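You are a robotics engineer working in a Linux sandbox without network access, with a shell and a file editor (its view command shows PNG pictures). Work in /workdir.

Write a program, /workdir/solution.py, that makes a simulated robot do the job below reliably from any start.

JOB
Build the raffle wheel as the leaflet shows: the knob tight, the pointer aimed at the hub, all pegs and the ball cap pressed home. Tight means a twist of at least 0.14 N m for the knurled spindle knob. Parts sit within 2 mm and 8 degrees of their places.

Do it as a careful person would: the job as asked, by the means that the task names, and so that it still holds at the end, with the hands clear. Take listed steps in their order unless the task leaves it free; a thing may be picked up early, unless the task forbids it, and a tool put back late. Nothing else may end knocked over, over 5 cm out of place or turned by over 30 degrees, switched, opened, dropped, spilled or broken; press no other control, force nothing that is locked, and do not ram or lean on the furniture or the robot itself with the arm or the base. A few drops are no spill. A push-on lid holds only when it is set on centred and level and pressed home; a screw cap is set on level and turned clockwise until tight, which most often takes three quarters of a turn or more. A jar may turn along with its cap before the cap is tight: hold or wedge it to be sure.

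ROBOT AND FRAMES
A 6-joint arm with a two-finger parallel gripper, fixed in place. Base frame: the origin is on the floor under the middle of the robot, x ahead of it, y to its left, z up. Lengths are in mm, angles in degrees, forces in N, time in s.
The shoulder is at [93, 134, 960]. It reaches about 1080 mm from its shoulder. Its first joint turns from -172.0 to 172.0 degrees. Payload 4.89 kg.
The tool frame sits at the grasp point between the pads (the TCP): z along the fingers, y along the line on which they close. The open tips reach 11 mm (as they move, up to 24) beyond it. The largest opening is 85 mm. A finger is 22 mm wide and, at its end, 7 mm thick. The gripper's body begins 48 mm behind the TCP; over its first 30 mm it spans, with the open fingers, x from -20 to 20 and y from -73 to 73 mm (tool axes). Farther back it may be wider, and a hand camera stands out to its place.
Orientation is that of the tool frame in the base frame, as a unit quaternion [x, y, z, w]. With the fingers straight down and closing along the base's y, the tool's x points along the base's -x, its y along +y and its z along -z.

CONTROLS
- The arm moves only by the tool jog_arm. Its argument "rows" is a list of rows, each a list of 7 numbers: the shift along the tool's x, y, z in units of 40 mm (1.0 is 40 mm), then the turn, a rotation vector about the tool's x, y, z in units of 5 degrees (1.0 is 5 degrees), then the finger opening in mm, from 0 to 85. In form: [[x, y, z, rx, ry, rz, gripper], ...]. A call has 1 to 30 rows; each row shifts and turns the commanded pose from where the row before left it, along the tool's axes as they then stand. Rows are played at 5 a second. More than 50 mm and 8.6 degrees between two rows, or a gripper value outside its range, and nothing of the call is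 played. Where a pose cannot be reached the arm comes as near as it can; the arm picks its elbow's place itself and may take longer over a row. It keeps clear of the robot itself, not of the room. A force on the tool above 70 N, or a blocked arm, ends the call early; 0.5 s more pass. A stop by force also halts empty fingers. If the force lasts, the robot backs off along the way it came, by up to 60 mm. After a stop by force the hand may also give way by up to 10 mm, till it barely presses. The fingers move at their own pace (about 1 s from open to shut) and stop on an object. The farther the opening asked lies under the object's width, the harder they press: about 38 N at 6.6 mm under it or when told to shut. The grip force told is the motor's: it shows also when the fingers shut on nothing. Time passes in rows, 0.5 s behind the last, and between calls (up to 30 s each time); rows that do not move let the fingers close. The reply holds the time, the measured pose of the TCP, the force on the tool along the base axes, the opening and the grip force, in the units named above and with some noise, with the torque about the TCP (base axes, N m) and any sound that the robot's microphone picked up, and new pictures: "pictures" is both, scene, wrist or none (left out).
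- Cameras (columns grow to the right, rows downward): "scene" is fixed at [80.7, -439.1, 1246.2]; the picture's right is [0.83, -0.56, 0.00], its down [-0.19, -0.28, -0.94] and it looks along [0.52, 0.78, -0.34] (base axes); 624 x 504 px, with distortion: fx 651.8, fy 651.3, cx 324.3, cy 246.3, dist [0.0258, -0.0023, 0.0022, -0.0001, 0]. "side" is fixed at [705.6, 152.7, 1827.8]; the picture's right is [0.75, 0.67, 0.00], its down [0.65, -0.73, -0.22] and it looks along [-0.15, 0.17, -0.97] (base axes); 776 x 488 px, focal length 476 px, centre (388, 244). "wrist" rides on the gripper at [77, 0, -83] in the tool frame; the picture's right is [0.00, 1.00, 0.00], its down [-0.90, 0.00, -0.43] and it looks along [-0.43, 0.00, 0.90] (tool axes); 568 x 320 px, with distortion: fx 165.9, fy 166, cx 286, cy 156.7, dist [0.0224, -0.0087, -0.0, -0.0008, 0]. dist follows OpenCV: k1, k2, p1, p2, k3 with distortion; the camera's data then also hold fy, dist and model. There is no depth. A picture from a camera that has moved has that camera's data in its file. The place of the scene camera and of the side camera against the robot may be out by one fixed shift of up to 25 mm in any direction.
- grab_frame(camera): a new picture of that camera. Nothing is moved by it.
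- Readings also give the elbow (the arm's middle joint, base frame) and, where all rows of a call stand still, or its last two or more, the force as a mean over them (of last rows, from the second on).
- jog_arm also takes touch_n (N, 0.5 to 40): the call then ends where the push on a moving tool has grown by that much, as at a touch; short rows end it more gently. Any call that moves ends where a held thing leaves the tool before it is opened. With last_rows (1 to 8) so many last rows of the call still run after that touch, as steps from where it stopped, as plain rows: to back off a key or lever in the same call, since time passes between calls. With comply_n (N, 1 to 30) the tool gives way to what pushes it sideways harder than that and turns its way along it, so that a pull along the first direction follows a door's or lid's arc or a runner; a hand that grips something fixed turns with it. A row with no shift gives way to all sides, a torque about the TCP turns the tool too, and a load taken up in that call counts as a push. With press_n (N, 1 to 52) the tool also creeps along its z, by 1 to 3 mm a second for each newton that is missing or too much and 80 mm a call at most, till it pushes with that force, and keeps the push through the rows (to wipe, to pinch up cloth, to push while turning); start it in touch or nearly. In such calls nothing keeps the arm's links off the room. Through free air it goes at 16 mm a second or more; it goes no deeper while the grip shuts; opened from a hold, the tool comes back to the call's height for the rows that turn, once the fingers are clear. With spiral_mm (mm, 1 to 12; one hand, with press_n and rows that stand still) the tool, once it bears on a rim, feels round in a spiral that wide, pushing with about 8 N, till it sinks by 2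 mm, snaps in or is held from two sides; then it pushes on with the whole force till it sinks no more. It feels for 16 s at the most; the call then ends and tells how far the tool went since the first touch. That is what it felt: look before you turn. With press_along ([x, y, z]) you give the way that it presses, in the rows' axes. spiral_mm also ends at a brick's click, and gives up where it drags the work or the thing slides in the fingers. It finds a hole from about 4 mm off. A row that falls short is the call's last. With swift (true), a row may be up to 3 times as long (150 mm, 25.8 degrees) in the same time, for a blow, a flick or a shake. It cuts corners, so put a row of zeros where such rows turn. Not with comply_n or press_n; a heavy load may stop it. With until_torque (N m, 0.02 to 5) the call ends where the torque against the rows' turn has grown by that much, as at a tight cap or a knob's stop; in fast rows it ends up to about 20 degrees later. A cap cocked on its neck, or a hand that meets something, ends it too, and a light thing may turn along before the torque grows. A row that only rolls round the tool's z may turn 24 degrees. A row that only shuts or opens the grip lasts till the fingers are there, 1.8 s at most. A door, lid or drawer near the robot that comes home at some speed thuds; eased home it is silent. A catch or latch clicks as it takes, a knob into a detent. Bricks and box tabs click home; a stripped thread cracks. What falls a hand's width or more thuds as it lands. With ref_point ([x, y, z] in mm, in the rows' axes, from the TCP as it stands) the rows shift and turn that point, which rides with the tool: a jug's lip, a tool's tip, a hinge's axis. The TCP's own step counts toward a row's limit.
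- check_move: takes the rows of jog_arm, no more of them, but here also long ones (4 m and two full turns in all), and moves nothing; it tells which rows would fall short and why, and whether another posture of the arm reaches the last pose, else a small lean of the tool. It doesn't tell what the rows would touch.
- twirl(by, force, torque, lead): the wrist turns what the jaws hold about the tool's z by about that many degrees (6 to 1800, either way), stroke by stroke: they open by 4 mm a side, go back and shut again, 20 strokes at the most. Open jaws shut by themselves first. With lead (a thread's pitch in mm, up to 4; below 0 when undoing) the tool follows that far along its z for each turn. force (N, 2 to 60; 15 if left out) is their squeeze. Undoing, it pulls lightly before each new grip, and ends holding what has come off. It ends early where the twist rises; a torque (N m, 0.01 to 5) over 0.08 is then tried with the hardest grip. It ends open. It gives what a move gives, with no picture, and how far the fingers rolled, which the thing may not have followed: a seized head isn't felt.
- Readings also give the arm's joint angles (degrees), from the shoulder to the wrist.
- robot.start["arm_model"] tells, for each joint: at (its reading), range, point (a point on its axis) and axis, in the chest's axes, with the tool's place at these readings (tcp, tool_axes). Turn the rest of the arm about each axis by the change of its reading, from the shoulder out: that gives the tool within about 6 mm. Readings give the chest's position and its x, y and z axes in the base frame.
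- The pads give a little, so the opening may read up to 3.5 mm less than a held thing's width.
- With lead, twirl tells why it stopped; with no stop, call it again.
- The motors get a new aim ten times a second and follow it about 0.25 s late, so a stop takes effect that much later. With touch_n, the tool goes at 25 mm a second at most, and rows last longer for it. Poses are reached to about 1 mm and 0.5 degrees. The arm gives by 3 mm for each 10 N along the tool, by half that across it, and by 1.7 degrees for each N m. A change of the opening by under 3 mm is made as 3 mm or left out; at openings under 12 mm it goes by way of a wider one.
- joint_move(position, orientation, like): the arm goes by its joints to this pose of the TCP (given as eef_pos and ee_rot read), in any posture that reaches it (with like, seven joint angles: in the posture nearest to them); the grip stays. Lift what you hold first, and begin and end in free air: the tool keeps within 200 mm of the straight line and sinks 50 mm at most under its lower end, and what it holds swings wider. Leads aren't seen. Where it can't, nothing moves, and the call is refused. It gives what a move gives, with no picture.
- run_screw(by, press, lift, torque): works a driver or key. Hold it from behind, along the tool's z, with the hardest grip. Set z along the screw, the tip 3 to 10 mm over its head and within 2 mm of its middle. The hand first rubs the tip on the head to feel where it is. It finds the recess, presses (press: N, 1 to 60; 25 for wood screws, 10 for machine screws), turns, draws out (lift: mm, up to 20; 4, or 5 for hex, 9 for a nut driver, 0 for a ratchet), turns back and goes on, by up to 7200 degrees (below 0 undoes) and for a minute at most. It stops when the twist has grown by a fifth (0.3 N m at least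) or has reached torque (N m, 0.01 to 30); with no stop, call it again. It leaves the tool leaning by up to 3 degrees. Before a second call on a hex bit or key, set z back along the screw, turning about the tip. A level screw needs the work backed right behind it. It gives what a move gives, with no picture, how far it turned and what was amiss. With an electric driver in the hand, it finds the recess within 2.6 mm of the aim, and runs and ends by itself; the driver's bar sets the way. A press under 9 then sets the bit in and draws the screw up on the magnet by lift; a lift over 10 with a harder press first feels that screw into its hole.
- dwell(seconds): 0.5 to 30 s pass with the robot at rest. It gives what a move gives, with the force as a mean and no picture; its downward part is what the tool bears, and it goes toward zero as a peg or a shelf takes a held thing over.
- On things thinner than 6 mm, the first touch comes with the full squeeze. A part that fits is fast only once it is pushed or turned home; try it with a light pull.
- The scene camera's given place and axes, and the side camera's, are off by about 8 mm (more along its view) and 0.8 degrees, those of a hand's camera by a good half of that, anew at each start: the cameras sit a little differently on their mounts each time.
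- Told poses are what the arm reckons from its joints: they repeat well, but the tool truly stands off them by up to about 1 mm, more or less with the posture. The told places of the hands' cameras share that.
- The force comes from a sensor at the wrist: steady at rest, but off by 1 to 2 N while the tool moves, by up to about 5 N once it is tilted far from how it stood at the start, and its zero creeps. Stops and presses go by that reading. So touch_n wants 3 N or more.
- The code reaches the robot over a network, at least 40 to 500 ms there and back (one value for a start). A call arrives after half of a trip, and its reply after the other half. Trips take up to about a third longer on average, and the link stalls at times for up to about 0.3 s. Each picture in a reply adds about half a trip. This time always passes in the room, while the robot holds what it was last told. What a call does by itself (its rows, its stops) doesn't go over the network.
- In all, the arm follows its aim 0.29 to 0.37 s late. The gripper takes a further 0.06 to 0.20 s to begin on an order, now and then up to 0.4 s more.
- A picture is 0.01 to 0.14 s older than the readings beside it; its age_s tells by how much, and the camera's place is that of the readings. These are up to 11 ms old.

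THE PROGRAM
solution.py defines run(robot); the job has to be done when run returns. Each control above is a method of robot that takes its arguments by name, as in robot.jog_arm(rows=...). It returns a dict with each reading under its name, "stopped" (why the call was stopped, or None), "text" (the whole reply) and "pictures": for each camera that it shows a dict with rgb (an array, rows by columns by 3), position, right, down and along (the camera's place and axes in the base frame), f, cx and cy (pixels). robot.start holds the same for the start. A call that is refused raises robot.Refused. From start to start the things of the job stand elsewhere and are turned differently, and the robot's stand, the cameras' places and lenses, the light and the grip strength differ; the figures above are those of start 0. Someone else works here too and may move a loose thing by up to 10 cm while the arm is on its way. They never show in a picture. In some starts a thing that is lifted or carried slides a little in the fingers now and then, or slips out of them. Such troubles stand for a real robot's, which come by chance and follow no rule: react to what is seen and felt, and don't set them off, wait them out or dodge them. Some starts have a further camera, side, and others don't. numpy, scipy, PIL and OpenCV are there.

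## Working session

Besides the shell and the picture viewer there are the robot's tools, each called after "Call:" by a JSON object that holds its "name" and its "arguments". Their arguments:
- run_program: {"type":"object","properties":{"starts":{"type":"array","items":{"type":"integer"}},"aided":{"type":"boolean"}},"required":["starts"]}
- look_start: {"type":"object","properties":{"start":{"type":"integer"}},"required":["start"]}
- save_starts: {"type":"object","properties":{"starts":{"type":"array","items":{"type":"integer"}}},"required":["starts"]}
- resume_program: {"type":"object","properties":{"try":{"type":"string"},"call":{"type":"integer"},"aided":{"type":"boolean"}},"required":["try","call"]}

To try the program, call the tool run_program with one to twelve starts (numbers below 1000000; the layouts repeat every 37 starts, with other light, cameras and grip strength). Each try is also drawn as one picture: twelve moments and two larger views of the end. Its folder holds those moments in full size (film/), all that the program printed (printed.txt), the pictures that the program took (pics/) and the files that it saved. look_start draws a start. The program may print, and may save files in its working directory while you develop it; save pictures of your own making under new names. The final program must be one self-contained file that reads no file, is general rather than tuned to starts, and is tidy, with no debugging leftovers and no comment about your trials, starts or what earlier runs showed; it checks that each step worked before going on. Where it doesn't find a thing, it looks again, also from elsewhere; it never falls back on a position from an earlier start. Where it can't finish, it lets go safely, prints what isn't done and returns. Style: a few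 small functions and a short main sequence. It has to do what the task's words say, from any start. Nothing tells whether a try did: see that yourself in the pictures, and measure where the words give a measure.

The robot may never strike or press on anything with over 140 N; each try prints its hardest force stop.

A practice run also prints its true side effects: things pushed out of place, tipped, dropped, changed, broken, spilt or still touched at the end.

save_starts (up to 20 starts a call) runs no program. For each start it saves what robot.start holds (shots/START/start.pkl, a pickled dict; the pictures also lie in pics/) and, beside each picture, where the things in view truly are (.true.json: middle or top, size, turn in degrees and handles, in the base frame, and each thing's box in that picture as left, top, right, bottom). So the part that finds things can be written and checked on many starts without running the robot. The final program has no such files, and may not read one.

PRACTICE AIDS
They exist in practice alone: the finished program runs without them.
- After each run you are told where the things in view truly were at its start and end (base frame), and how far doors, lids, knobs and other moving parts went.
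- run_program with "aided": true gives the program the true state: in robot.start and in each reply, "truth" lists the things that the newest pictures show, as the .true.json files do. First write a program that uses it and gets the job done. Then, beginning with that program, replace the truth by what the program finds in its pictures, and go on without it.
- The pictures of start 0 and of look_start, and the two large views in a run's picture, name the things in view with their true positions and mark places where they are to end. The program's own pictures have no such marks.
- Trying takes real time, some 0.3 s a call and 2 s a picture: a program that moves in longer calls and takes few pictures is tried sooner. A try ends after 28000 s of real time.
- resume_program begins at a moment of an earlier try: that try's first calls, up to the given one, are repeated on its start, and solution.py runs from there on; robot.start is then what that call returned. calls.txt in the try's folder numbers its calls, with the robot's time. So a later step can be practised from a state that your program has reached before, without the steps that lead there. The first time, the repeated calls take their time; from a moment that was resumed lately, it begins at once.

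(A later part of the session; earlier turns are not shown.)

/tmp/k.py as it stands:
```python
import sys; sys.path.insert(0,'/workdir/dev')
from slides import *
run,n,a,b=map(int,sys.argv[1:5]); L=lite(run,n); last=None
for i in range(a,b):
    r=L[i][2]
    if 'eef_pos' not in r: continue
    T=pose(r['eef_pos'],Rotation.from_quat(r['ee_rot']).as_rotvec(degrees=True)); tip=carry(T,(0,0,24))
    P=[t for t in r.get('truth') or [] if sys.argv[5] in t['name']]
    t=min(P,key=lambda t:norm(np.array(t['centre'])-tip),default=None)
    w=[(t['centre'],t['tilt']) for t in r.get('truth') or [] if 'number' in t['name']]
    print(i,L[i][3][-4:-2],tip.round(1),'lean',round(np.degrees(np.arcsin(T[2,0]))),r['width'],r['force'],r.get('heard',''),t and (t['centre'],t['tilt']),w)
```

```bash
cd /workdir && python /tmp/k.py 35 330 186 200 peg | cut -c1-170 | tail -8;  python /tmp/k.py 35 330 244 300 peg | cut -c1-170; python /tmp/k.py 35 330 414 434 peg | cut -c1-170; sed -n 88,106p runs/035_start330/dbg.txt | cut -c1-120
```

```text
190 ['line_up', 'travel'] [308.8 414.5 865.8] lean -60 12.1 [-2.4, -2.3, 0.7]  ([309.0, 415.0, 862.0], 0) [([375.0, 490.0, 797.0], 0)]
192 ['line_up', 'travel'] [350.6 395.  827.5] lean -60 12.1 [-2.3, -1.3, 0.5]  ([351.0, 395.0, 823.0], 0) [([375.0, 490.0, 797.0], 0)]
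193 ['line_up', 'travel'] [349.9 395.8 821.4] lean -60 12.1 [-2.5, -0.9, 0.1]  ([350.0, 396.0, 818.0], 0) [([375.0, 490.0, 797.0], 0)]
195 ['feel_home', 'glide'] [350.7 395.  818.9] lean -60 12.1 [-2.0, -1.2, 0.6]  ([351.0, 395.0, 815.0], 0) [([375.0, 490.0, 797.0], 0)]
196 ['feel_home', 'glide'] [349.5 395.2 815.9] lean -60 12.1 [-2.4, -1.0, 0.2]  ([349.0, 395.0, 812.0], 0) [([375.0, 490.0, 797.0], 0)]
197 ['feel_home', 'glide'] [350.4 395.8 815. ] lean -60 12.1 [-2.2, -0.8, 1.1]  ([350.0, 396.0, 811.0], 0) [([375.0, 490.0, 797.0], 0)]
198 ['press', 'shift'] [350.4 395.8 813.2] lean -60 12.1 [-1.8, -0.4, 1.2]  ([350.0, 396.0, 809.0], 0) [([375.0, 490.0, 797.0], 0)]
199 ['press', 'shift'] [350.5 396.  811.4] lean -60 12.1 [-1.5, -1.0, 1.8]  ([351.0, 396.0, 807.0], 0) [([375.0, 490.0, 797.0], 1)]
244 ['press', 'shift'] [351.6 395.3 813.1] lean -60 12.1 [-2.2, -1.3, 1.7]  ([352.0, 395.0, 809.0], 0) [([375.0, 490.0, 797.0], 0)]
245 ['press', 'shift'] [351.6 395.3 810.9] lean -60 12.1 [-2.3, -2.0, 1.6]  ([352.0, 395.0, 807.0], 0) [([375.0, 490.0, 797.0], 2)]
246 ['press', 'shift'] [351.7 395.3 810.1] lean -60 12.1 [-2.5, -1.9, 6.0]  ([352.0, 395.0, 806.0], 0) [([375.0, 490.0, 797.0], 2)]
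247 ['press', 'shift'] [351.9 395.5 808.7] lean -60 12.1 [-2.1, -1.8, 6.8]  ([352.0, 395.0, 805.0], 0) [([375.0, 490.0, 797.0], 2)]
248 ['press', 'shift'] [352.2 395.4 808.4] lean -60 12.1 [-2.3, -1.3, 7.8]  ([352.0, 395.0, 804.0], 0) [([375.0, 490.0, 797.0], 2)]
249 ['press', 'shift'] [351.8 395.6 807.6] lean -60 12.1 [-3.2, -2.5, 11.1]  ([352.0, 395.0, 804.0], 0) [([375.0, 490.0, 797.0], 2)]
250 ['press', 'shift'] [352.2 395.2 806.1] lean -61 12.1 [-3.1, -2.1, 14.3]  ([352.0, 395.0, 802.0], 1) [([375.0, 490.0, 797.0], 2)]
251 ['press', 'shift'] [352.3 395.4 805.2] lean -61 12.1 [-2.2, -3.2, 19.6]  ([352.0, 395.0, 801.0], 1) [([375.0, 490.0, 797.0], 2)]
252 ['press', 'shift'] [352.5 395.6 803. ] lean -61 12.1 [-2.2, -3.1, 19.8]  ([352.0, 395.0, 801.0], 1) [([375.0, 490.0, 797.0], 2)]
253 ['press', 'shift'] [352.5 395.4 799.9] lean -61 12.1 [-1.9, -3.0, 20.0]  ([353.0, 395.0, 801.0], 1) [([375.0, 490.0, 797.0], 2)]
254 ['press', 'shift'] [352.7 395.3 799.5] lean -61 12.1 [-2.5, -3.1, 25.7]  ([353.0, 395.0, 801.0], 1) [([375.0, 490.0, 797.0], 2)]
255 ['build_in', 'let_go'] [352.8 394.9 801. ] lean -61 16.4 [-1.5, -1.7, 1.6]  ([353.0, 395.0, 803.0], 1) [([375.0, 490.0, 797.0], 1)]
256 ['let_go', 'shift'] [351.2 396.  830. ] lean -60 16.4 [-3.3, -1.1, 0.5]  ([353.0, 395.0, 805.0], 2) [([375.0, 490.0, 797.0], 0)]
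257 ['press_top', 'travel'] [351.2 396.  833.4] lean 0 0.0 [0.7, 0.6, 1.0]  ([353.0, 395.0, 805.0], 2) [([375.0, 490.0, 797.0], 0)]
258 ['press_top', 'travel'] [351.2 395.7 828.2] lean 0 0.0 [0.7, -0.1, 0.4]  ([353.0, 395.0, 805.0], 2) [([375.0, 490.0, 797.0], 0)]
259 ['press', 'shift'] [351.3 395.7 826.2] lean 0 0.0 [-0.1, 0.1, 0.2]  ([353.0, 395.0, 805.0], 2) [([375.0, 490.0, 797.0], 0)]
260 ['press', 'shift'] [351.4 395.8 823.4] lean 0 0.0 [0.0, -0.1, 1.5]  ([353.0, 395.0, 805.0], 2) [([375.0, 490.0, 797.0], 0)]
261 ['press', 'shift'] [351.2 395.6 821.5] lean 0 0.0 [0.6, -0.7, 1.8]  ([353.0, 395.0, 805.0], 2) [([375.0, 490.0, 797.0], 0)]
262 ['press', 'shift'] [351.3 395.6 819.6] lean 0 0.0 [0.1, 0.0, 1.6]  ([353.0, 395.0, 803.0], 2) [([375.0, 490.0, 797.0], 2)]
263 ['press', 'shift'] [351.4 395.6 819.2] lean 0 0.0 [-0.1, -0.2, 4.9]  ([353.0, 395.0, 803.0], 2) [([375.0, 490.0, 797.0], 2)]
264 ['press', 'shift'] [351.7 395.7 818.9] lean 0 0.0 [-0.4, -0.3, 8.1]  ([354.0, 395.0, 803.0], 2) [([375.0, 490.0, 797.0], 2)]
265 ['press', 'shift'] [351.6 396.5 818.9] lean 0 0.0 [-0.2, -1.2, 10.8]  ([354.0, 396.0, 802.0], 3) [([375.0, 490.0, 797.0], 2)]
266 ['press', 'shift'] [351.7 396.2 818.4] lean 0 0.0 [-0.5, -1.0, 14.5]  ([354.0, 395.0, 802.0], 3) [([375.0, 490.0, 797.0], 2)]
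267 ['press', 'shift'] [352.7 396.5 817.9] lean 1 0.0 [-1.3, -1.1, 18.7]  ([354.0, 396.0, 801.0], 4) [([375.0, 490.0, 797.0], 2)]
268 ['press', 'shift'] [352.5 396.5 817.5] lean 1 0.0 [-0.6, -1.1, 23.8]  ([354.0, 396.0, 801.0], 4) [([375.0, 490.0, 797.0], 2)]
269 ['press', 'shift'] [353.  396.3 817.2] lean 1 0.0 [-2.3, -2.5, 29.7]  ([355.0, 396.0, 801.0], 4) [([375.0, 490.0, 797.0], 2)]
270 ['press', 'shift'] [353.2 396.2 817. ] lean 1 0.0 [-1.5, -3.1, 34.4]  ([355.0, 395.0, 801.0], 4) [([375.0, 490.0, 797.0], 2)]
271 ['press', 'shift'] [353.3 396.2 816.8] lean 1 0.0 [-2.0, -4.1, 39.1]  ([355.0, 395.0, 801.0], 4) [([375.0, 490.0, 797.0], 2)]
272 ['press', 'shift'] [353.8 396.1 816.5] lean 1 0.0 [-3.5, -5.2, 47.2]  ([356.0, 395.0, 801.0], 4) [([375.0, 490.0, 797.0], 2)]
273 ['press', 'shift'] [354.  396.  816.3] lean 1 0.0 [-2.7, -7.5, 51.7]  ([356.0, 395.0, 800.0], 4) [([375.0, 490.0, 797.0], 3)]
274 ['press', 'shift'] [354.3 395.9 816.2] lean 1 0.0 [-3.2, -8.4, 56.6]  ([356.0, 395.0, 800.0], 4) [([375.0, 490.0, 797.0], 3)]
275 ['press', 'shift'] [354.3 395.8 816.3] lean 1 0.0 [-3.3, -8.9, 59.2]  ([357.0, 395.0, 800.0], 4) [([375.0, 490.0, 797.0], 3)]
276 ['press_top', 'shift'] [351.7 395.4 831.8] lean 0 0.0 [0.0, -0.4, 1.6]  ([355.0, 395.0, 805.0], 4) [([375.0, 490.0, 797.0], 0)]
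277 ['reach_for', 'travel'] [353.3 392.2 879.1] lean 30 23.9 [2.1, 0.9, 1.7]  ([355.0, 395.0, 805.0], 4) [([375.0, 490.0, 797.0], 0)]
279 ['reach_for', 'travel'] [357.  391.9 833.5] lean 30 23.9 [1.9, 1.2, 0.8]  ([355.0, 395.0, 805.0], 4) [([375.0, 490.0, 797.0], 0)]
281 ['lower', 'glide'] [357.3 391.5 813.8] lean 30 23.9 [2.2, 1.0, 1.8]  ([355.0, 395.0, 805.0], 4) [([375.0, 490.0, 797.0], 0)]
282 ['lower', 'glide'] [356.4 392.3 808.7] lean 30 23.9 [3.1, 0.8, 1.7]  ([355.0, 395.0, 805.0], 4) [([375.0, 490.0, 797.0], 0)]
283 ['straighten', 'take_hold'] [356.3 392.4 808.8] lean 30 12.1 [3.6, 1.3, 2.2]  ([355.0, 395.0, 805.0], 4) [([375.0, 490.0, 797.0], 0)]
284 ['straighten', 'let_go'] [356.4 392.4 808.8] lean 30 16.4 [3.1, 0.6, 1.9]  ([355.0, 395.0, 806.0], 4) [([375.0, 490.0, 797.0], 0)]
285 ['let_go', 'shift'] [356.3 392.2 846.2] lean 30 16.4 [1.9, 0.3, 1.4]  ([355.0, 395.0, 806.0], 4) [([375.0, 490.0, 797.0], 0)]
286 ['press_top', 'travel'] [354.7 395.9 833.3] lean 0 0.0 [0.6, 0.4, 1.4]  ([355.0, 395.0, 806.0], 4) [([375.0, 490.0, 797.0], 0)]
287 ['press_top', 'travel'] [354.7 396.1 828.2] lean 0 0.0 [0.1, 0.0, 1.0]  ([355.0, 395.0, 806.0], 4) [([375.0, 490.0, 797.0], 0)]
288 ['press', 'shift'] [354.6 396.1 826.1] lean 0 0.0 [0.3, -0.4, 0.3]  ([355.0, 395.0, 806.0], 4) [([375.0, 490.0, 797.0], 0)]
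289 ['press', 'shift'] [354.7 396.1 824.1] lean 0 0.0 [0.4, 0.5, 1.4]  ([355.0, 395.0, 806.0], 4) [([375.0, 490.0, 797.0], 0)]
290 ['press', 'shift'] [354.5 396.  822.2] lean 0 0.0 [0.7, 0.0, 1.8]  ([355.0, 395.0, 805.0], 4) [([375.0, 490.0, 797.0], 0)]
291 ['press', 'shift'] [354.6 396.  820.2] lean 0 0.0 [0.4, 0.1, 2.2]  ([355.0, 395.0, 803.0], 4) [([375.0, 490.0, 797.0], 2)]
292 ['press', 'shift'] [355.  396.2 819.6] lean 0 0.0 [0.5, -0.6, 5.3]  ([355.0, 395.0, 803.0], 3) [([375.0, 490.0, 797.0], 2)]
293 ['press', 'shift'] [355.  396.6 819.4] lean 0 0.0 [0.9, -0.4, 8.1]  ([355.0, 395.0, 803.0], 4) [([375.0, 490.0, 797.0], 2)]
294 ['press', 'shift'] [355.1 396.1 819.2] lean 0 0.0 [1.1, -0.9, 9.8]  ([355.0, 395.0, 803.0], 3) [([375.0, 490.0, 797.0], 2)]
295 ['press', 'shift'] [355.4 397.  818.9] lean 0 0.0 [1.1, -2.1, 14.3]  ([355.0, 396.0, 802.0], 4) [([375.0, 490.0, 797.0], 2)]
296 ['press', 'shift'] [356.2 396.8 817.8] lean 0 0.0 [1.3, -2.4, 18.0]  ([355.0, 396.0, 801.0], 5) [([375.0, 490.0, 797.0], 2)]
297 ['press', 'shift'] [356.  396.9 817.5] lean 0 0.0 [0.9, -2.3, 23.8]  ([354.0, 396.0, 801.0], 5) [([375.0, 490.0, 797.0], 2)]
298 ['press', 'shift'] [355.9 397.1 817.1] lean 0 0.0 [-0.9, -5.4, 29.1]  ([354.0, 396.0, 801.0], 6) [([375.0, 490.0, 797.0], 2)]
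299 ['press', 'shift'] [355.9 397.  816.9] lean 0 0.0 [-0.3, -4.2, 33.7]  ([354.0, 396.0, 801.0], 6) [([375.0, 490.0, 797.0], 2)]
414 ['reach_for', 'travel'] [352.  399.  833.6] lean 30 24.5 [-1.9, -0.9, 1.3]  ([356.0, 396.0, 806.0], 7) [([375.0, 491.0, 797.0], 0)]
416 ['lower', 'glide'] [352.6 399.9 813. ] lean 30 24.5 [-0.8, -1.1, 1.1]  ([356.0, 396.0, 806.0], 7) [([375.0, 491.0, 797.0], 0)]
417 ['lower', 'glide'] [352.8 398.2 809.1] lean 30 24.5 [-1.2, -1.5, 0.9]  ([356.0, 396.0, 806.0], 7) [([375.0, 491.0, 797.0], 0)]
418 ['pick_up', 'take_hold'] [352.8 398.2 809.2] lean 30 11.5 [-1.4, -1.5, 0.7]  ([356.0, 395.0, 806.0], 6) [([375.0, 491.0, 797.0], 0)]
419 ['pick_up', 'shift'] [352.7 398.  824.8] lean 30 11.5 [-1.0, -1.2, 0.6]  ([356.0, 395.0, 821.0], 6) [([375.0, 490.0, 797.0], 0)]
421 ['line_up', 'travel'] [465.8 408.1 866.3] lean 30 11.5 [-0.8, -0.8, 1.2]  ([469.0, 407.0, 863.0], 6) [([375.0, 490.0, 797.0], 0)]
423 ['line_up', 'travel'] [446.2 427.8 827.8] lean 30 11.5 [-1.4, -1.3, 0.8]  ([450.0, 426.0, 824.0], 7) [([375.0, 490.0, 797.0], 0)]
424 ['line_up', 'travel'] [446.9 427.4 822.5] lean 30 11.5 [-0.4, -1.1, 0.7]  ([450.0, 425.0, 819.0], 6) [([375.0, 490.0, 797.0], 0)]
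426 ['feel_home', 'glide'] [446.  427.1 819.7] lean 30 11.5 [-0.7, -0.9, 0.6]  ([450.0, 425.0, 816.0], 7) [([375.0, 490.0, 797.0], 0)]
427 ['feel_home', 'glide'] [446.8 427.7 817.5] lean 30 11.5 [-1.2, -1.7, 0.7]  ([450.0, 426.0, 814.0], 7) [([375.0, 490.0, 797.0], 0)]
428 ['feel_home', 'glide'] [446.3 427.3 816. ] lean 30 11.5 [-1.1, -1.0, 1.0]  ([450.0, 425.0, 813.0], 7) [([375.0, 490.0, 797.0], 0)]
429 ['press', 'shift'] [446.3 427.4 813.9] lean 30 11.5 [-1.1, -1.7, 0.4]  ([450.0, 426.0, 810.0], 7) [([375.0, 490.0, 797.0], 0)]
430 ['press', 'shift'] [446.3 427.2 812. ] lean 30 11.5 [-0.8, -1.0, 1.4]  ([450.0, 425.0, 809.0], 7) [([375.0, 490.0, 797.0], 1)]
431 ['press', 'shift'] [446.3 427.7 810.3] lean 30 11.5 [-1.7, -0.8, 3.8]  ([450.0, 426.0, 807.0], 6) [([375.0, 490.0, 797.0], 2)]
432 ['press', 'shift'] [446.4 427.9 810.1] lean 30 11.5 [-2.0, -0.8, 6.6]  ([450.0, 426.0, 807.0], 6) [([375.0, 490.0, 797.0], 2)]
433 ['press', 'shift'] [446.6 428.1 810. ] lean 30 11.5 [-1.9, -0.8, 9.6]  ([450.0, 426.0, 807.0], 6) [([375.0, 490.0, 797.0], 2)]
[178 444]    twirl the twist at the wrist rose to the torque asked for [-0.2  0.3 -6. ]
[180 447] peg [668.02 421.04 756.92] True cost 178.11
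[182 452]   refresh peg 0.88 [ 0.02  0.32 -0.  ] [-1.9  0.   0. ]
[184 453]   refresh peg 0.86 [-0.13 -0.04 -0.08] [1.06 0.   0.  ]
[186 458]   touched -0.54 -0.08
[186 458]   refresh peg 0.88 [-0.07  0.   -0.  ] [0.16 0.   0.  ]
[187 459]   grip 12.1 [2.6, 1.0, 2.9] [ 1.14 -0.04 -1.16]
[189 461]   in hand 0.37 0.46 0.49 [-0.24 -0.   -0.27] 0.0
[191 466]   in hand 0.34 0.42 0.6 [-0.05 -0.   -0.67] 0.0
[191 466]   refresh wheel 0.85 [0.42 0.14 0.49] [-0.03  0.04  0.14]
[194 469]   in hand 0.31 0.41 1.1 [-0.85  0.   -0.16] -0.0
[194 469]   refresh wheel 0.81 [ 0.    0.08 -0.03] [-0.01  0.08  0.05]
[197 473]    aimed [ 0.21  0.51 10.35]
[198 474]    press 8 8.58 0.1 
[199 475]    press 8 6.78 0.7 
[200 476]    press 8 5.38 2.1 
[201 477]    press 8 4.18 5.7 
[202 478]    press 8 3.88 6.4 
[203 479]    press 8 3.08 9.0 
```

```bash
cd /workdir; ls; wc -l src/*.py; ls runs | tail -15
```

```text
dev
pics
runs
shots
solution.py
src
start0
   94 src/a_geo.py
  103 src/b_kit.py
  126 src/c_arm.py
  155 src/d_view.py
  155 src/e_spot.py
  173 src/f_bench.py
  266 src/g_survey.py
  161 src/h_plan.py
  366 src/i_handle.py
   35 src/j_main.py
 1634 total
034_start327
034_start328
034_start329
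035_start321
035_start330
035_start331
035_start332
035_start333
035_start334
035_start335
035_start336
035_start337
035_start338
035_start339
035_start340
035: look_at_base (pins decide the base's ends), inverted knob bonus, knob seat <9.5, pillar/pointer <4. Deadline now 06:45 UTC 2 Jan
```

```bash
cd /workdir; cat src/g_survey.py src/j_main.py
```

```text
# ---------------------------------------------------------------- looking round

def overview(arm, bench, bearing, radius):
    bearing = np.clip(bearing, -90, 105)  # farther round, the arm meets the robot's body
    place = carry(level(SHOULDER * (1, 1, 0), bearing), (radius, 0, bench.table + LEAFLET_TOP + 40))
    travel(arm, bench, hand_pose(place, bearing + 90, -12))
    return arm.look()


def sweep(arm, bench, attempt):
    """Pictures from high up, along an arc over the base."""
    way = (bench.one("base").middle - SHOULDER)[:2]
    radius = np.clip(norm(way) - 50, 480, 700)
    bearings = heading(way) + np.degrees(np.linspace(-400, 400, 8) / radius) * (1 + 0.15 * (attempt % 3))
    if heading(arm.pose[:3, 3] - SHOULDER) > heading(way):
        bearings = bearings[::-1]
    return [overview(arm, bench, bearing, radius) for bearing in bearings]


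def locate(bench, views, kind, sure):
    """Finds the base, the wheel or the rack in the pictures and notes its place; tells whether it was found."""
    known = bench.all(kind)
    found = [fit(nearest_views(views, thing.middle), thing, FAR) for thing in known]
    if not found or found[0].score < 0.6:
        height = known[0].pose[2, 3] if known and known[0].on else bench.table
        others = [thing.solids[0] for thing in bench.things if thing.kind in LARGE[:LARGE.index(kind)]]
        below = np.mean([view.pose[:3, 3] for view in views], 0)
        found += find(views, ways_to_lie(kind, height), Relief(height, others), below, 750, 8)
    dbg(kind, np.array([t.score for t in found]))
    best = surest(found)
    if not best or best.score < sure:
        return False
    if known:
        bench.move(known[0], best.pose @ inv(known[0].pose))
    else:
        bench.things.append(best)
    return True


def locate_all(bench, views, kinds, sure):
    for kind in kinds:
        if not locate(bench, views, kind, sure):
            raise Setback(f"the {kind} was not found")


def views_round(arm, bench, point, count, distance=220):
    """Pictures of a point from sides as unlike as the arm can reach."""
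    def novelty(tool):
        return min(norm(turn_between(tool, other)) + 100 * norm((tool - other)[:3, 2]) for other in chosen)

    tools = viewpoints(arm, bench, point, distance) + viewpoints(arm, bench, point, distance + 50)
    chosen = tools[:1]
    for _ in tools[1:count]:
        chosen.append(max(tools, key=novelty))
    views = []
    for tool in sorted(chosen, key=lambda tool: -arm.joints[5] * postures(tool[None])[0][0, 5]):
        with suppress(NoWay):
            travel(arm, bench, tool)
            views.append(arm.look())
    return views or [look_at(arm, bench, point)]


def place_camera(arm, views):
    """Measures roughly where the camera sits, from the open fingers, which stand out in the mean of the pictures."""
    blend = copy(views[0])
    blend.rgb, blend.clear, blend.pose = np.mean([view.rgb for view in views], 0), np.ones_like(blend.clear), arm.mount
    shifts = product(range(-12, 13, 4), range(-12, 13, 4), range(-30, 31, 6))  # it is most unsure along its view
    starts = [Thing("fingers", pose(arm.mount[:3, :3] @ shift)) for shift in shifts]
    fingers = surest(fit([blend], start, FAR, (20, 20, 20, FIXED, FIXED, FIXED)) for start in starts)
    dbg("fingers", fingers.score, -fingers.pose[:3, 3] @ arm.mount[:3, :3])
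    if fingers.score > 0.4:
        arm.errors[:3] = -fingers.pose[:3, 3] @ arm.mount[:3, :3]
    return [view.correct(arm.errors) for view in views]


def calibrate(arm, bench):
    """Measures the errors of camera and joints, and the table's height, from pictures of the lying wheel."""
    wheel, spread = bench.one("wheel"), np.repeat((40, 6, 0.3), (3, 3, 4))
    views = views_round(arm, bench, wheel.middle, 8)
    locate_all(bench, views[-1:], ["wheel"], sure=0.35)

    def motion(guess):
        return about(wheel.middle, np.r_[guess[10:13], 0, 0, guess[13]])

    def gaps(guess, matches):
        pixels = [misfit(view.correct(guess[:10]), matched, motion(guess)) for view, matched in zip(views, matches)]
        return np.concatenate(pixels + 30 * [guess[:10] / spread])

    for reach in (7, 4, 2.5, 1.5, 1.2):
        matches = [match(view.correct(arm.errors), wheel, reach) for view in views]
        best = least_squares(gaps, np.r_[arm.errors, np.zeros(4)], loss="soft_l1", f_scale=reach / 6, args=[matches]).x
        arm.errors, wheel.pose = best[:10], motion(best) @ wheel.pose
    dbg("cal", arm.errors.round(2), wheel.pose[2, 3], [round(float(fit([view], wheel, ()).score), 2) for view in views])
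    if min(fit([view], wheel, ()).score for view in views) < 0.5:
        arm.errors = np.zeros(10)
        raise Setback("the pictures of the wheel do not agree")
    bench.table = bench.one("base").pose[2, 3] = wheel.pose[2, 3]


def get_bearings(arm, bench, attempt):
    """Finds base, wheel and leaflet, beginning where the scene camera looks, and calibrates the hand camera."""
    scene = arm.robot.start["pictures"]["scene"]
    eye, along = np.array(scene["position"]), np.array(scene["along"])
    aim = heading(eye + along * (bench.table - eye[2]) / along[2] - SHOULDER)
    bench.things = []
    if not any(locate(bench, [overview(arm, bench, aim + offset + 7 * attempt, 520)], "base", sure=0.2)
               for offset in (0, 20, -20, 40, -40, 60, -60, 80, -80)):
        raise Setback("the base was not found")
    views = place_camera(arm, sweep(arm, bench, attempt))
    locate_all(bench, views, ["base", "wheel"], sure=0.2)
    bench.leaflet = find_leaflet(views, bench.table)
    calibrate(arm, bench)


def look_at_base(arm, bench):
    """Measures the base from close by and returns the pictures; only its pins tell its two ends apart."""
    def pins_seen(way):
        return sum(fit(views, Thing(pin, way), NEAR, SLIDING).score for pin in ("spindle", "post"))

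    base = bench.one("base")
    views = views_round(arm, bench, base.middle, 3)
    locate_all(bench, views, ["base"], sure=0.25)
    ways = [about(base.middle, np.r_[0, 0, 0, 0, 0, turn]) @ base.pose for turn in (0, 180)]
    dbg("ends", [pins_seen(way) for way in ways])
    bench.move(base, max(ways, key=pins_seen) @ inv(base.pose))
    return views


def standing_pegs(views, holder, holes):
    """The peg that best fits the pictures, for each hole."""
    pegs = []
    for hole in holes:
        peg = Thing("peg", holder.pose @ pose(hole - SHANK * UP), on=holder)
        near = nearest_views(views, peg.middle)
        peg = fit(near, peg, (2, 1.5), SLIDING)
        pegs.append(replace(peg, score=peg.score - 0.3 * (holder.kind == "rack" and stands_out(near, peg) < 0.1)))
    dbg("standing", holder.kind, np.sort([peg.score for peg in pegs]))
    return pegs


def note_threaded_part(bench, views, kind):
    """A part that slipped from the fingers may have fallen onto its pin, and even home."""
    base = bench.one("base")
    home = base.pose @ pose(SEATS[kind])
    part = surest(fit(views, Thing(kind, raised(home, height)), NEAR, (1, 1, 5, FIXED, FIXED, 5))
                  for height in range(0, 50, 4))
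    dbg("threaded", kind, part.score, stands_out(views, part), (part.pose - home)[:3, 3])
    if part.score > 0.55 and (kind in LARGE or stands_out(views, part) > 0.1) and apart(part.pose, home) < 4:
        is_home = part.foot < home[2, 3] + 2 and kind not in ("knob", "cap")
        bench.things = [thing for thing in bench.things if thing.kind != kind]
        bench.things.append(replace(part, pose=home, on=base) if is_home else part)


def note_pegs(bench, views, pegs_in):
    """Notes the pegs in the rack, those that were pressed into the wheel, and any that stands proud of it."""
    wheel = bench.one("wheel")
    home, *higher = (standing_pegs(views, wheel, WHEEL_HOLES + UP * height) for height in (0, SHANK / 2, SHANK))
    holes = sorted(zip(home, map(surest, zip(*higher))), key=lambda pegs: pegs[1].score - 2 * pegs[0].score)
    bench.things += [peg for peg, _ in holes[:pegs_in]]
    bench.things += [replace(proud, on=None) for _, proud in holes[pegs_in:] if wheel.on and proud.score > 0.45]
    bench.things += [peg for peg in standing_pegs(views, bench.one("rack"), RACK_HOLES) if peg.score > 0.33]


def hide_others(bench, view, thing):
    """Masks what stands higher than a thing's foot and nearer to the camera, or on it."""
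    eye = view.pose[:3, 3]
    for other in bench.things:
        if other.on is thing or other not in (thing, thing.on) and norm(other.middle - eye) < norm(thing.middle - eye):
            for solid in other.solids:
                if solid[:, 2].max() > thing.solids[0][:, 2].max() - 3:
                    view.hide(solid)
    return view


def measure(bench, views, thing, freedom=RESTING):
    views = [hide_others(bench, view, thing) for view in views]
    return surest(fit(views, thing, reaches, freedom) for reaches in (NEAR, FAR))


def examine(arm, bench, thing):
    """What a doubtful find turns out to be from close by; it may be a part that has toppled."""
    def merit(part):  # the upright knob's outline also fits one that is upside down, but not the other way round
        return part.score + 0.1 * (part.kind == "knob" and part.upside_down)

    views, ground = views_round(arm, bench, thing.middle, 3, 180), bench.relief()
    found = [measure(bench, deepcopy(views), thing)] if thing.foot > bench.table + 10 else []
    for tilt in TILTS[thing.kind]:
        found += find(views, ways_to_lie(thing.kind, thing.foot, tilt), ground, thing.middle, 40, 1, 7)
    dbg(" examine", thing.kind, thing.score, thing.middle, [(round(part.score, 2), round(part.pose[2, 2], 1)) for part in found])
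    found += [replace(part, score=fit(views, part, NEAR, ROCKING).score) for part in found]
    found = [part for part in found if ground.height(part.middle, 0) < part.middle[2]]
    return max(found, key=merit, default=replace(thing, score=0))


def note_finds(arm, bench, found, sure=1.0):
    """Lists the best finds of a missing part, examining those that score less than sure; returns the doubtful ones."""
    def is_new(part):
        known = bench.things + mistaken
        return bench.missing(part.kind) and all(norm(part.middle - other.middle) > 11 for other in known)

    mistaken, doubtful = [], []
    for guess in ranked(found):
        if is_new(guess) and len(mistaken) < 3:
            part = guess if guess.score > sure else examine(arm, bench, guess)
            if is_new(part):
                (bench.things if part.score > 0.54 else doubtful).append(part)
            if part not in bench.things:
                mistaken.append(guess)
    return doubtful


def note_loose_parts(arm, bench, views, fallen):
    """Looks on the table for the parts not accounted for; one kind may have fallen over."""
    ground, middle = bench.ground(250), bench.one("base").middle
    for kind in filter(bench.missing, TILTS):
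        tilts, most = TILTS[kind] if kind == fallen else TILTS[kind][:1], 4 + 2 * bench.missing(kind)
        found = [part for tilt in tilts
                 for part in find(views, ways_to_lie(kind, bench.table, tilt), ground, middle, 750, most)]
        dbg(kind, bench.missing(kind), np.sort([t.score for t in found])[::-1][:bench.missing(kind) + 2])
        note_finds(arm, bench, found, 1 if tilts[1:] else 0.62)


def hunt(arm, bench, views, kind):
    """Searches on for a part: on base, wheel and rack, and then from close by all over the table."""
    ground, rack, found = bench.ground(250), bench.one("rack"), []
    for top, tilt in product(map(bench.one, LARGE), TILTS[kind]):
        found += comb(views, ways_to_lie(kind, top.solids[0][:, 2].max(), tilt), ground, top.middle)
    dbg("comb", np.sort([t.score for t in found])[::-1][:4])
    doubtful = note_finds(arm, bench, [part for part in found if part.score > 0.45])
    places = level_grid((*rack.middle[:2] + CHANCE.uniform(-90, 90, 2), bench.table), 900, 180).reshape(-1, 3)
    places = places[np.abs(bench.ground(50).height(places, 0) - bench.table) < 3]
    for place in sorted(places, key=lambda place: -norm(place - rack.middle)):
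        if bench.missing(kind):
            close = views_round(arm, bench, place, 2)
            found = [part for tilt in TILTS[kind]
                     for part in find(close, ways_to_lie(kind, bench.table, tilt), ground, place, 240, 3, 7)]
            dbg("hunt", place, np.sort([t.score for t in found])[::-1][:4])
            doubtful += note_finds(arm, bench, [part for part in found if part.score > 0.45])
    for part in ranked(doubtful):  # as a last resort the fingers tell
        if part.score > 0.4 and not bench.loose(kind) and not bench.tries_at(part.middle):
            bench.things.append(part)
            bench.tried.append(part.middle)


def survey(arm, bench, attempt):
    """Looks over the whole table, from other places at each attempt, and lists what is on it."""
    pegs_in, due = sum(peg.built_in for peg in bench.all("peg")), bench.steps_left()[0]
    views = sweep(arm, bench, attempt)
    locate_all(bench, views, ["base"], sure=0.3)
    base, close = bench.one("base"), look_at_base(arm, bench)
    bench.things = [thing for thing in bench.things if thing.kind in LARGE or thing.on is base]
    if attempt and due != "peg":
        note_threaded_part(bench, close, due)
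    views += close
    locate_all(bench, views, ["wheel", "rack"], sure=0.4)
    rack = bench.one("rack")
    row = heading(rack.middle - base.middle) + 25 * attempt
    for thing, radius, angles in ((base, 190, (90, 230, 290)), (rack, 150, (-144, -72, 0, 72, 144))):
        views += [look_at(arm, bench, carry(level(thing.middle, row + angle), (radius, 0, 0))) for angle in angles]
    note_pegs(bench, views, pegs_in)
    note_loose_parts(arm, bench, views, due if attempt else None)
    if attempt and bench.missing(due):
        hunt(arm, bench, views, due)
    dbg_bench(arm, bench)


# ---------------------------------------------------------------- the job

ATTEMPTS = 8  # at each step
PATIENCE = 8000  # seconds for the whole job


def free_hand(arm, bench):
    """Lays down what the hand holds, and rises."""
    try:
        if holding(arm):
            return put_down(arm, bench, arm.taken_from)
    except Setback as setback:
        print(f"Could not lay the part down: {setback}")
    let_go(arm, bench)


def run(robot):
    arm, bench = Arm(robot), Bench()
    setbacks, surveyed = [], False
    while (steps := bench.steps_left()) and setbacks.count(steps) < ATTEMPTS and arm.reply["time_s"] < PATIENCE:
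        try:
            if not arm.errors.all():
                get_bearings(arm, bench, len(setbacks))
            if not surveyed:
                survey(arm, bench, len(setbacks))
                surveyed = True
            else:
                advance(arm, bench, steps[0])
        except (Setback, robot.Refused) as setback:
            print(f"Setback: {setback}")
            dbg("SETBACK", setback)
            setbacks, surveyed = setbacks + [steps], False
            free_hand(arm, bench)
    arm.shift(UP * 60)
    print(f"Not done: {', '.join(bench.steps_left())}" if bench.steps_left() else "The raffle wheel is built.")
```

```bash
cd /workdir; cat src/h_plan.py
```

```text
# ---------------------------------------------------------------- choosing a grip

SLACKS = (12, 8, 5)  # by how much the open fingers are wider than the part, as far as there is room
LEANS = (-55, -45, -30, -15, 0, 15, 30, 45, 55)
CHANCE = np.random.default_rng(0)  # so that a second attempt differs from the first


@dataclass
class Hold:
    penalty: float
    along: float  # the point on the part's axis
    room: float  # how far below that point the fingers reach
    width: float
    yaws: np.ndarray
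    leans: tuple = LEANS
    inset: float = None  # of that point from the pads' edge, if not as far as from their tip


@dataclass
class Plan:
    cost: float = np.inf
    grip: np.ndarray = None  # the tool's pose in the part's frame
    width: float = 0.0
    goal: np.ndarray = None  # where the part is taken


def cheapest(plans):
    return min(plans, key=lambda plan: plan.cost, default=Plan())


def symmetry(kind):
    """The turns about its axis that leave a part as good as it was."""
    return [level(yaw=yaw) for yaw in range(0, 360, SYMMETRY.get(kind, 15))]


def holds(part):
    """Ways to hold a part. Where there is no room beside a lying one, it is pinched end to end."""
    along, room, width, _ = GRIPS[part.kind]
    if not part.lying:
        yaws = heading(part.pose[:, 0]) + np.arange(0, 360, {"pointer": 180, "pillar": 90}.get(part.kind, 15))
        return [Hold(0, along, room, width, yaws)]
    yaws, radius = heading(part.pose[:, 2]) + np.array([0, 180]), width / 2 - 1.2
    room, length = min(room, radius), SOLIDS[part.kind][-1][:, 2].max()
    across = [Hold(100 * (1 - share), share * along, room, width, yaws) for share in (1, 0.75, 0.45)]
    endwise = Hold(80, length / 2, room, length, yaws + 90)
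    askew = replace(endwise, penalty=130, yaws=np.r_[yaws + 80, yaws + 100])
    by_the_edge = [replace(hold, penalty=hold.penalty + 30, leans=(-15, -4, 4, 15), inset=4.5)
                   for hold in (across[0], endwise)]
    by_the_tips = Hold(200, along, radius, width, yaws, (-45, 45), np.sqrt(2) * radius - 3.5)
    return [*across, endwise, *by_the_edge, askew, by_the_tips]


def grasps(part, hold, lean):
    """Tool poses that hold a part in the lowest corner of the pads."""
    sin, cos = abs(np.sin(np.radians(lean))), np.cos(np.radians(lean))
    inset = hold.inset or min(PAD, hold.room / (2 * sin + 1e-9))
    in_pad = np.array([np.sign(lean) * (PAD - inset), 0, fingertip(hold.width) - (hold.room - inset * sin) / cos])
    return np.array([hand_pose(carry(part.pose, UP * hold.along), yaw, lean) @ pose(-in_pad) for yaw in hold.yaws])


def awkwardness(relief, kind, width, tools):
    """Besides being cramped, a tool pose is awkward when it leans otherwise than suits the kind of part."""
    cost, joints = relief.cost(tools, width + min(SLACKS), 70)
    cost += 70 * np.abs(tools[:, 2, 0] + np.sin(np.radians(GRIPS[kind][3]))) + CHANCE.uniform(0, 6, len(tools))
    cost -= 120 * (kind in PINS) * tools[:, 2, 0].clip(max=0)  # a lowered camera sees the pins badly
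    return cost, np.nan_to_num(joints)


def out_of_sight(relief, part, tools):
    """Whether something hides a part from the camera on the way down to each of the tool poses."""
    sights = tools[:, :3] @ np.r_[CAMERA, 1] + UP * 50 - part.middle
    return relief.depth(part.middle + sights[:, None] * np.linspace(0.05, 0.6, 25)[:, None], 0) > 0


def best_grip(arm, relief, part, goals, upright=False):
    """The easiest way to take a part to any of the goals."""
    best = Plan()
    for hold, lean in ((hold, lean) for hold in holds(part) for lean in ([0] if upright else hold.leans)):
        if hold.penalty > best.cost:
            continue
        tools = grasps(part, hold, lean)
        costs, joints = awkwardness(relief, part.kind, hold.width, tools)
        costs += hold.penalty + 120 * out_of_sight(relief, part, tools) + 0.1 * np.abs(joints - arm.joints).max(1)
        for pick in np.argsort(costs)[:2]:
            grip = inv(part.pose) @ tools[pick]
            ends = goals @ grip
            usable = (ends[:, 2, 2] < -0.45) & (np.abs(ends[:, 2, 1]) < 0.1)
            if costs[pick] < best.cost and usable.any():
                totals, end_joints = awkwardness(relief, part.kind, hold.width, ends[usable])
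                totals = 1.5 * totals + costs[pick] + 0.1 * np.abs(end_joints - joints[pick]).max(1)
                best = cheapest([best, Plan(totals.min(), grip, hold.width, goals[usable][totals.argmin()])])
    return best


def widest_opening(relief, tool, width):
    """The opening that leaves as much room outside the fingers as between them and the part."""
    free = [slack for slack in SLACKS[:-1] if relief.depth(carry(tool, hand_points(width + slack)), slack // 2) < 0]
    return width + max(free, default=SLACKS[-1])


def homes(bench, kind):
    """What a kind is fitted to, and the poses on that in which it is home."""
    if kind != "peg":
        return bench.one("base"), pose(SEATS[kind]) @ symmetry(kind)
    wheel = bench.one("wheel")
    seats = [pose(hole - SHANK * UP) for hole in WHEEL_HOLES]
    pegs = [peg for peg in bench.all(kind) if peg.on is wheel]
    empty = [seat for seat in seats if all(apart(peg.pose, wheel.pose @ seat) > 20 for peg in pegs)]
    return wheel, np.vstack([seat @ symmetry(kind) for seat in empty])


def best_delivery(arm, relief, part, goals):
    """The easiest way straight home; only a peg is taken there from lying, and the knob is held for turning."""
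    if part.kind != "peg" and not part.upright:
        return Plan()
    return best_grip(arm, relief, part, goals, part.kind == "knob")


def best_stopover(arm, bench, part, goals):
    """The easiest way to lay a part, where something lay before, so that it can be taken on from there.

    A toppled part is stood up; one that is upside down is first laid on its side.
    """
    relief, best = bench.relief(without=part), Plan()
    tilt = 90 if part.upside_down or part.kind == "peg" else 0
    for place, yaw in product([part.middle, *bench.vacated], range(0, 360, 45)):
        rest = at_rest(part.kind, np.r_[place[:2], bench.table], yaw, tilt)
        if relief.depth(np.vstack(rest.solids), 12) < 1:
            onward = 0 if part.upside_down else best_delivery(arm, relief, rest, goals).cost
            if onward < best.cost:
                plan = best_grip(arm, relief, part, rest.pose @ symmetry(part.kind))
                best = cheapest([best, replace(plan, cost=plan.cost + onward)])
    return best


def strokes(part):
    """Strokes of the shut fingertips against a part, each with where it takes the part and with a penalty."""
    points, axis = np.vstack(part.solids), part.pose[:3, 2] * part.lying
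    runs = [(course, 45) for course in range(0, 360, 15)] + [(course, 100) for course in (-5, 0, 5, 175, 180, 185)]
    for (course, run), aside, turn, lean in product(runs, (0, -5, 5, -9, 9), range(0, 360, 90), (0, -30)):
        way, across = level(yaw=heading(axis) + course)[:3, :2].T
        behind = part.middle + aside * across - way * (((part.middle - points) @ way).max() + PAD + 5)
        tool = hand_pose(behind, heading(way) + turn, lean) @ pose((PAD / 2 * bool(lean), 0, -fingertip(0)))
        tool = raised(tool, part.foot + 2.5 - carry(tool, hand_points(0))[:, 2].min())
        end = part.middle + (run - 7) * unit(way - 0.8 * axis * (axis @ way))  # it rolls more easily than it slides
        yield [pose(way * done) @ tool for done in np.linspace(0, run, run // 11)], end, run + 3 * abs(aside) - 6 * lean


def best_nudge(bench, part):
    """The stroke that pushes a part to where it has most room, away from the table's edge and unlike earlier ones."""
    def cost(stroke, end, penalty):
        crowding = (relief.height(end + surroundings, 6) > part.foot + 3).mean()
        penalty += 250 * bench.tries_at(stroke[0][:3, 3]) + CHANCE.uniform(0, 20)
        return relief.cost(stroke, 0, 50)[0].max() + 800 * crowding + penalty

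    relief, ground = bench.relief(without=part), bench.ground(0)
    surroundings = np.vstack([circle(1, 0) * radius for radius in (0, 15, 30, 60)])
    choices = [(cost(stroke, end, penalty), stroke) for stroke, end, penalty in strokes(part) if ground.height(end, 0)]
    return min([(np.inf, None)] + choices, key=lambda choice: choice[0])[1]
```

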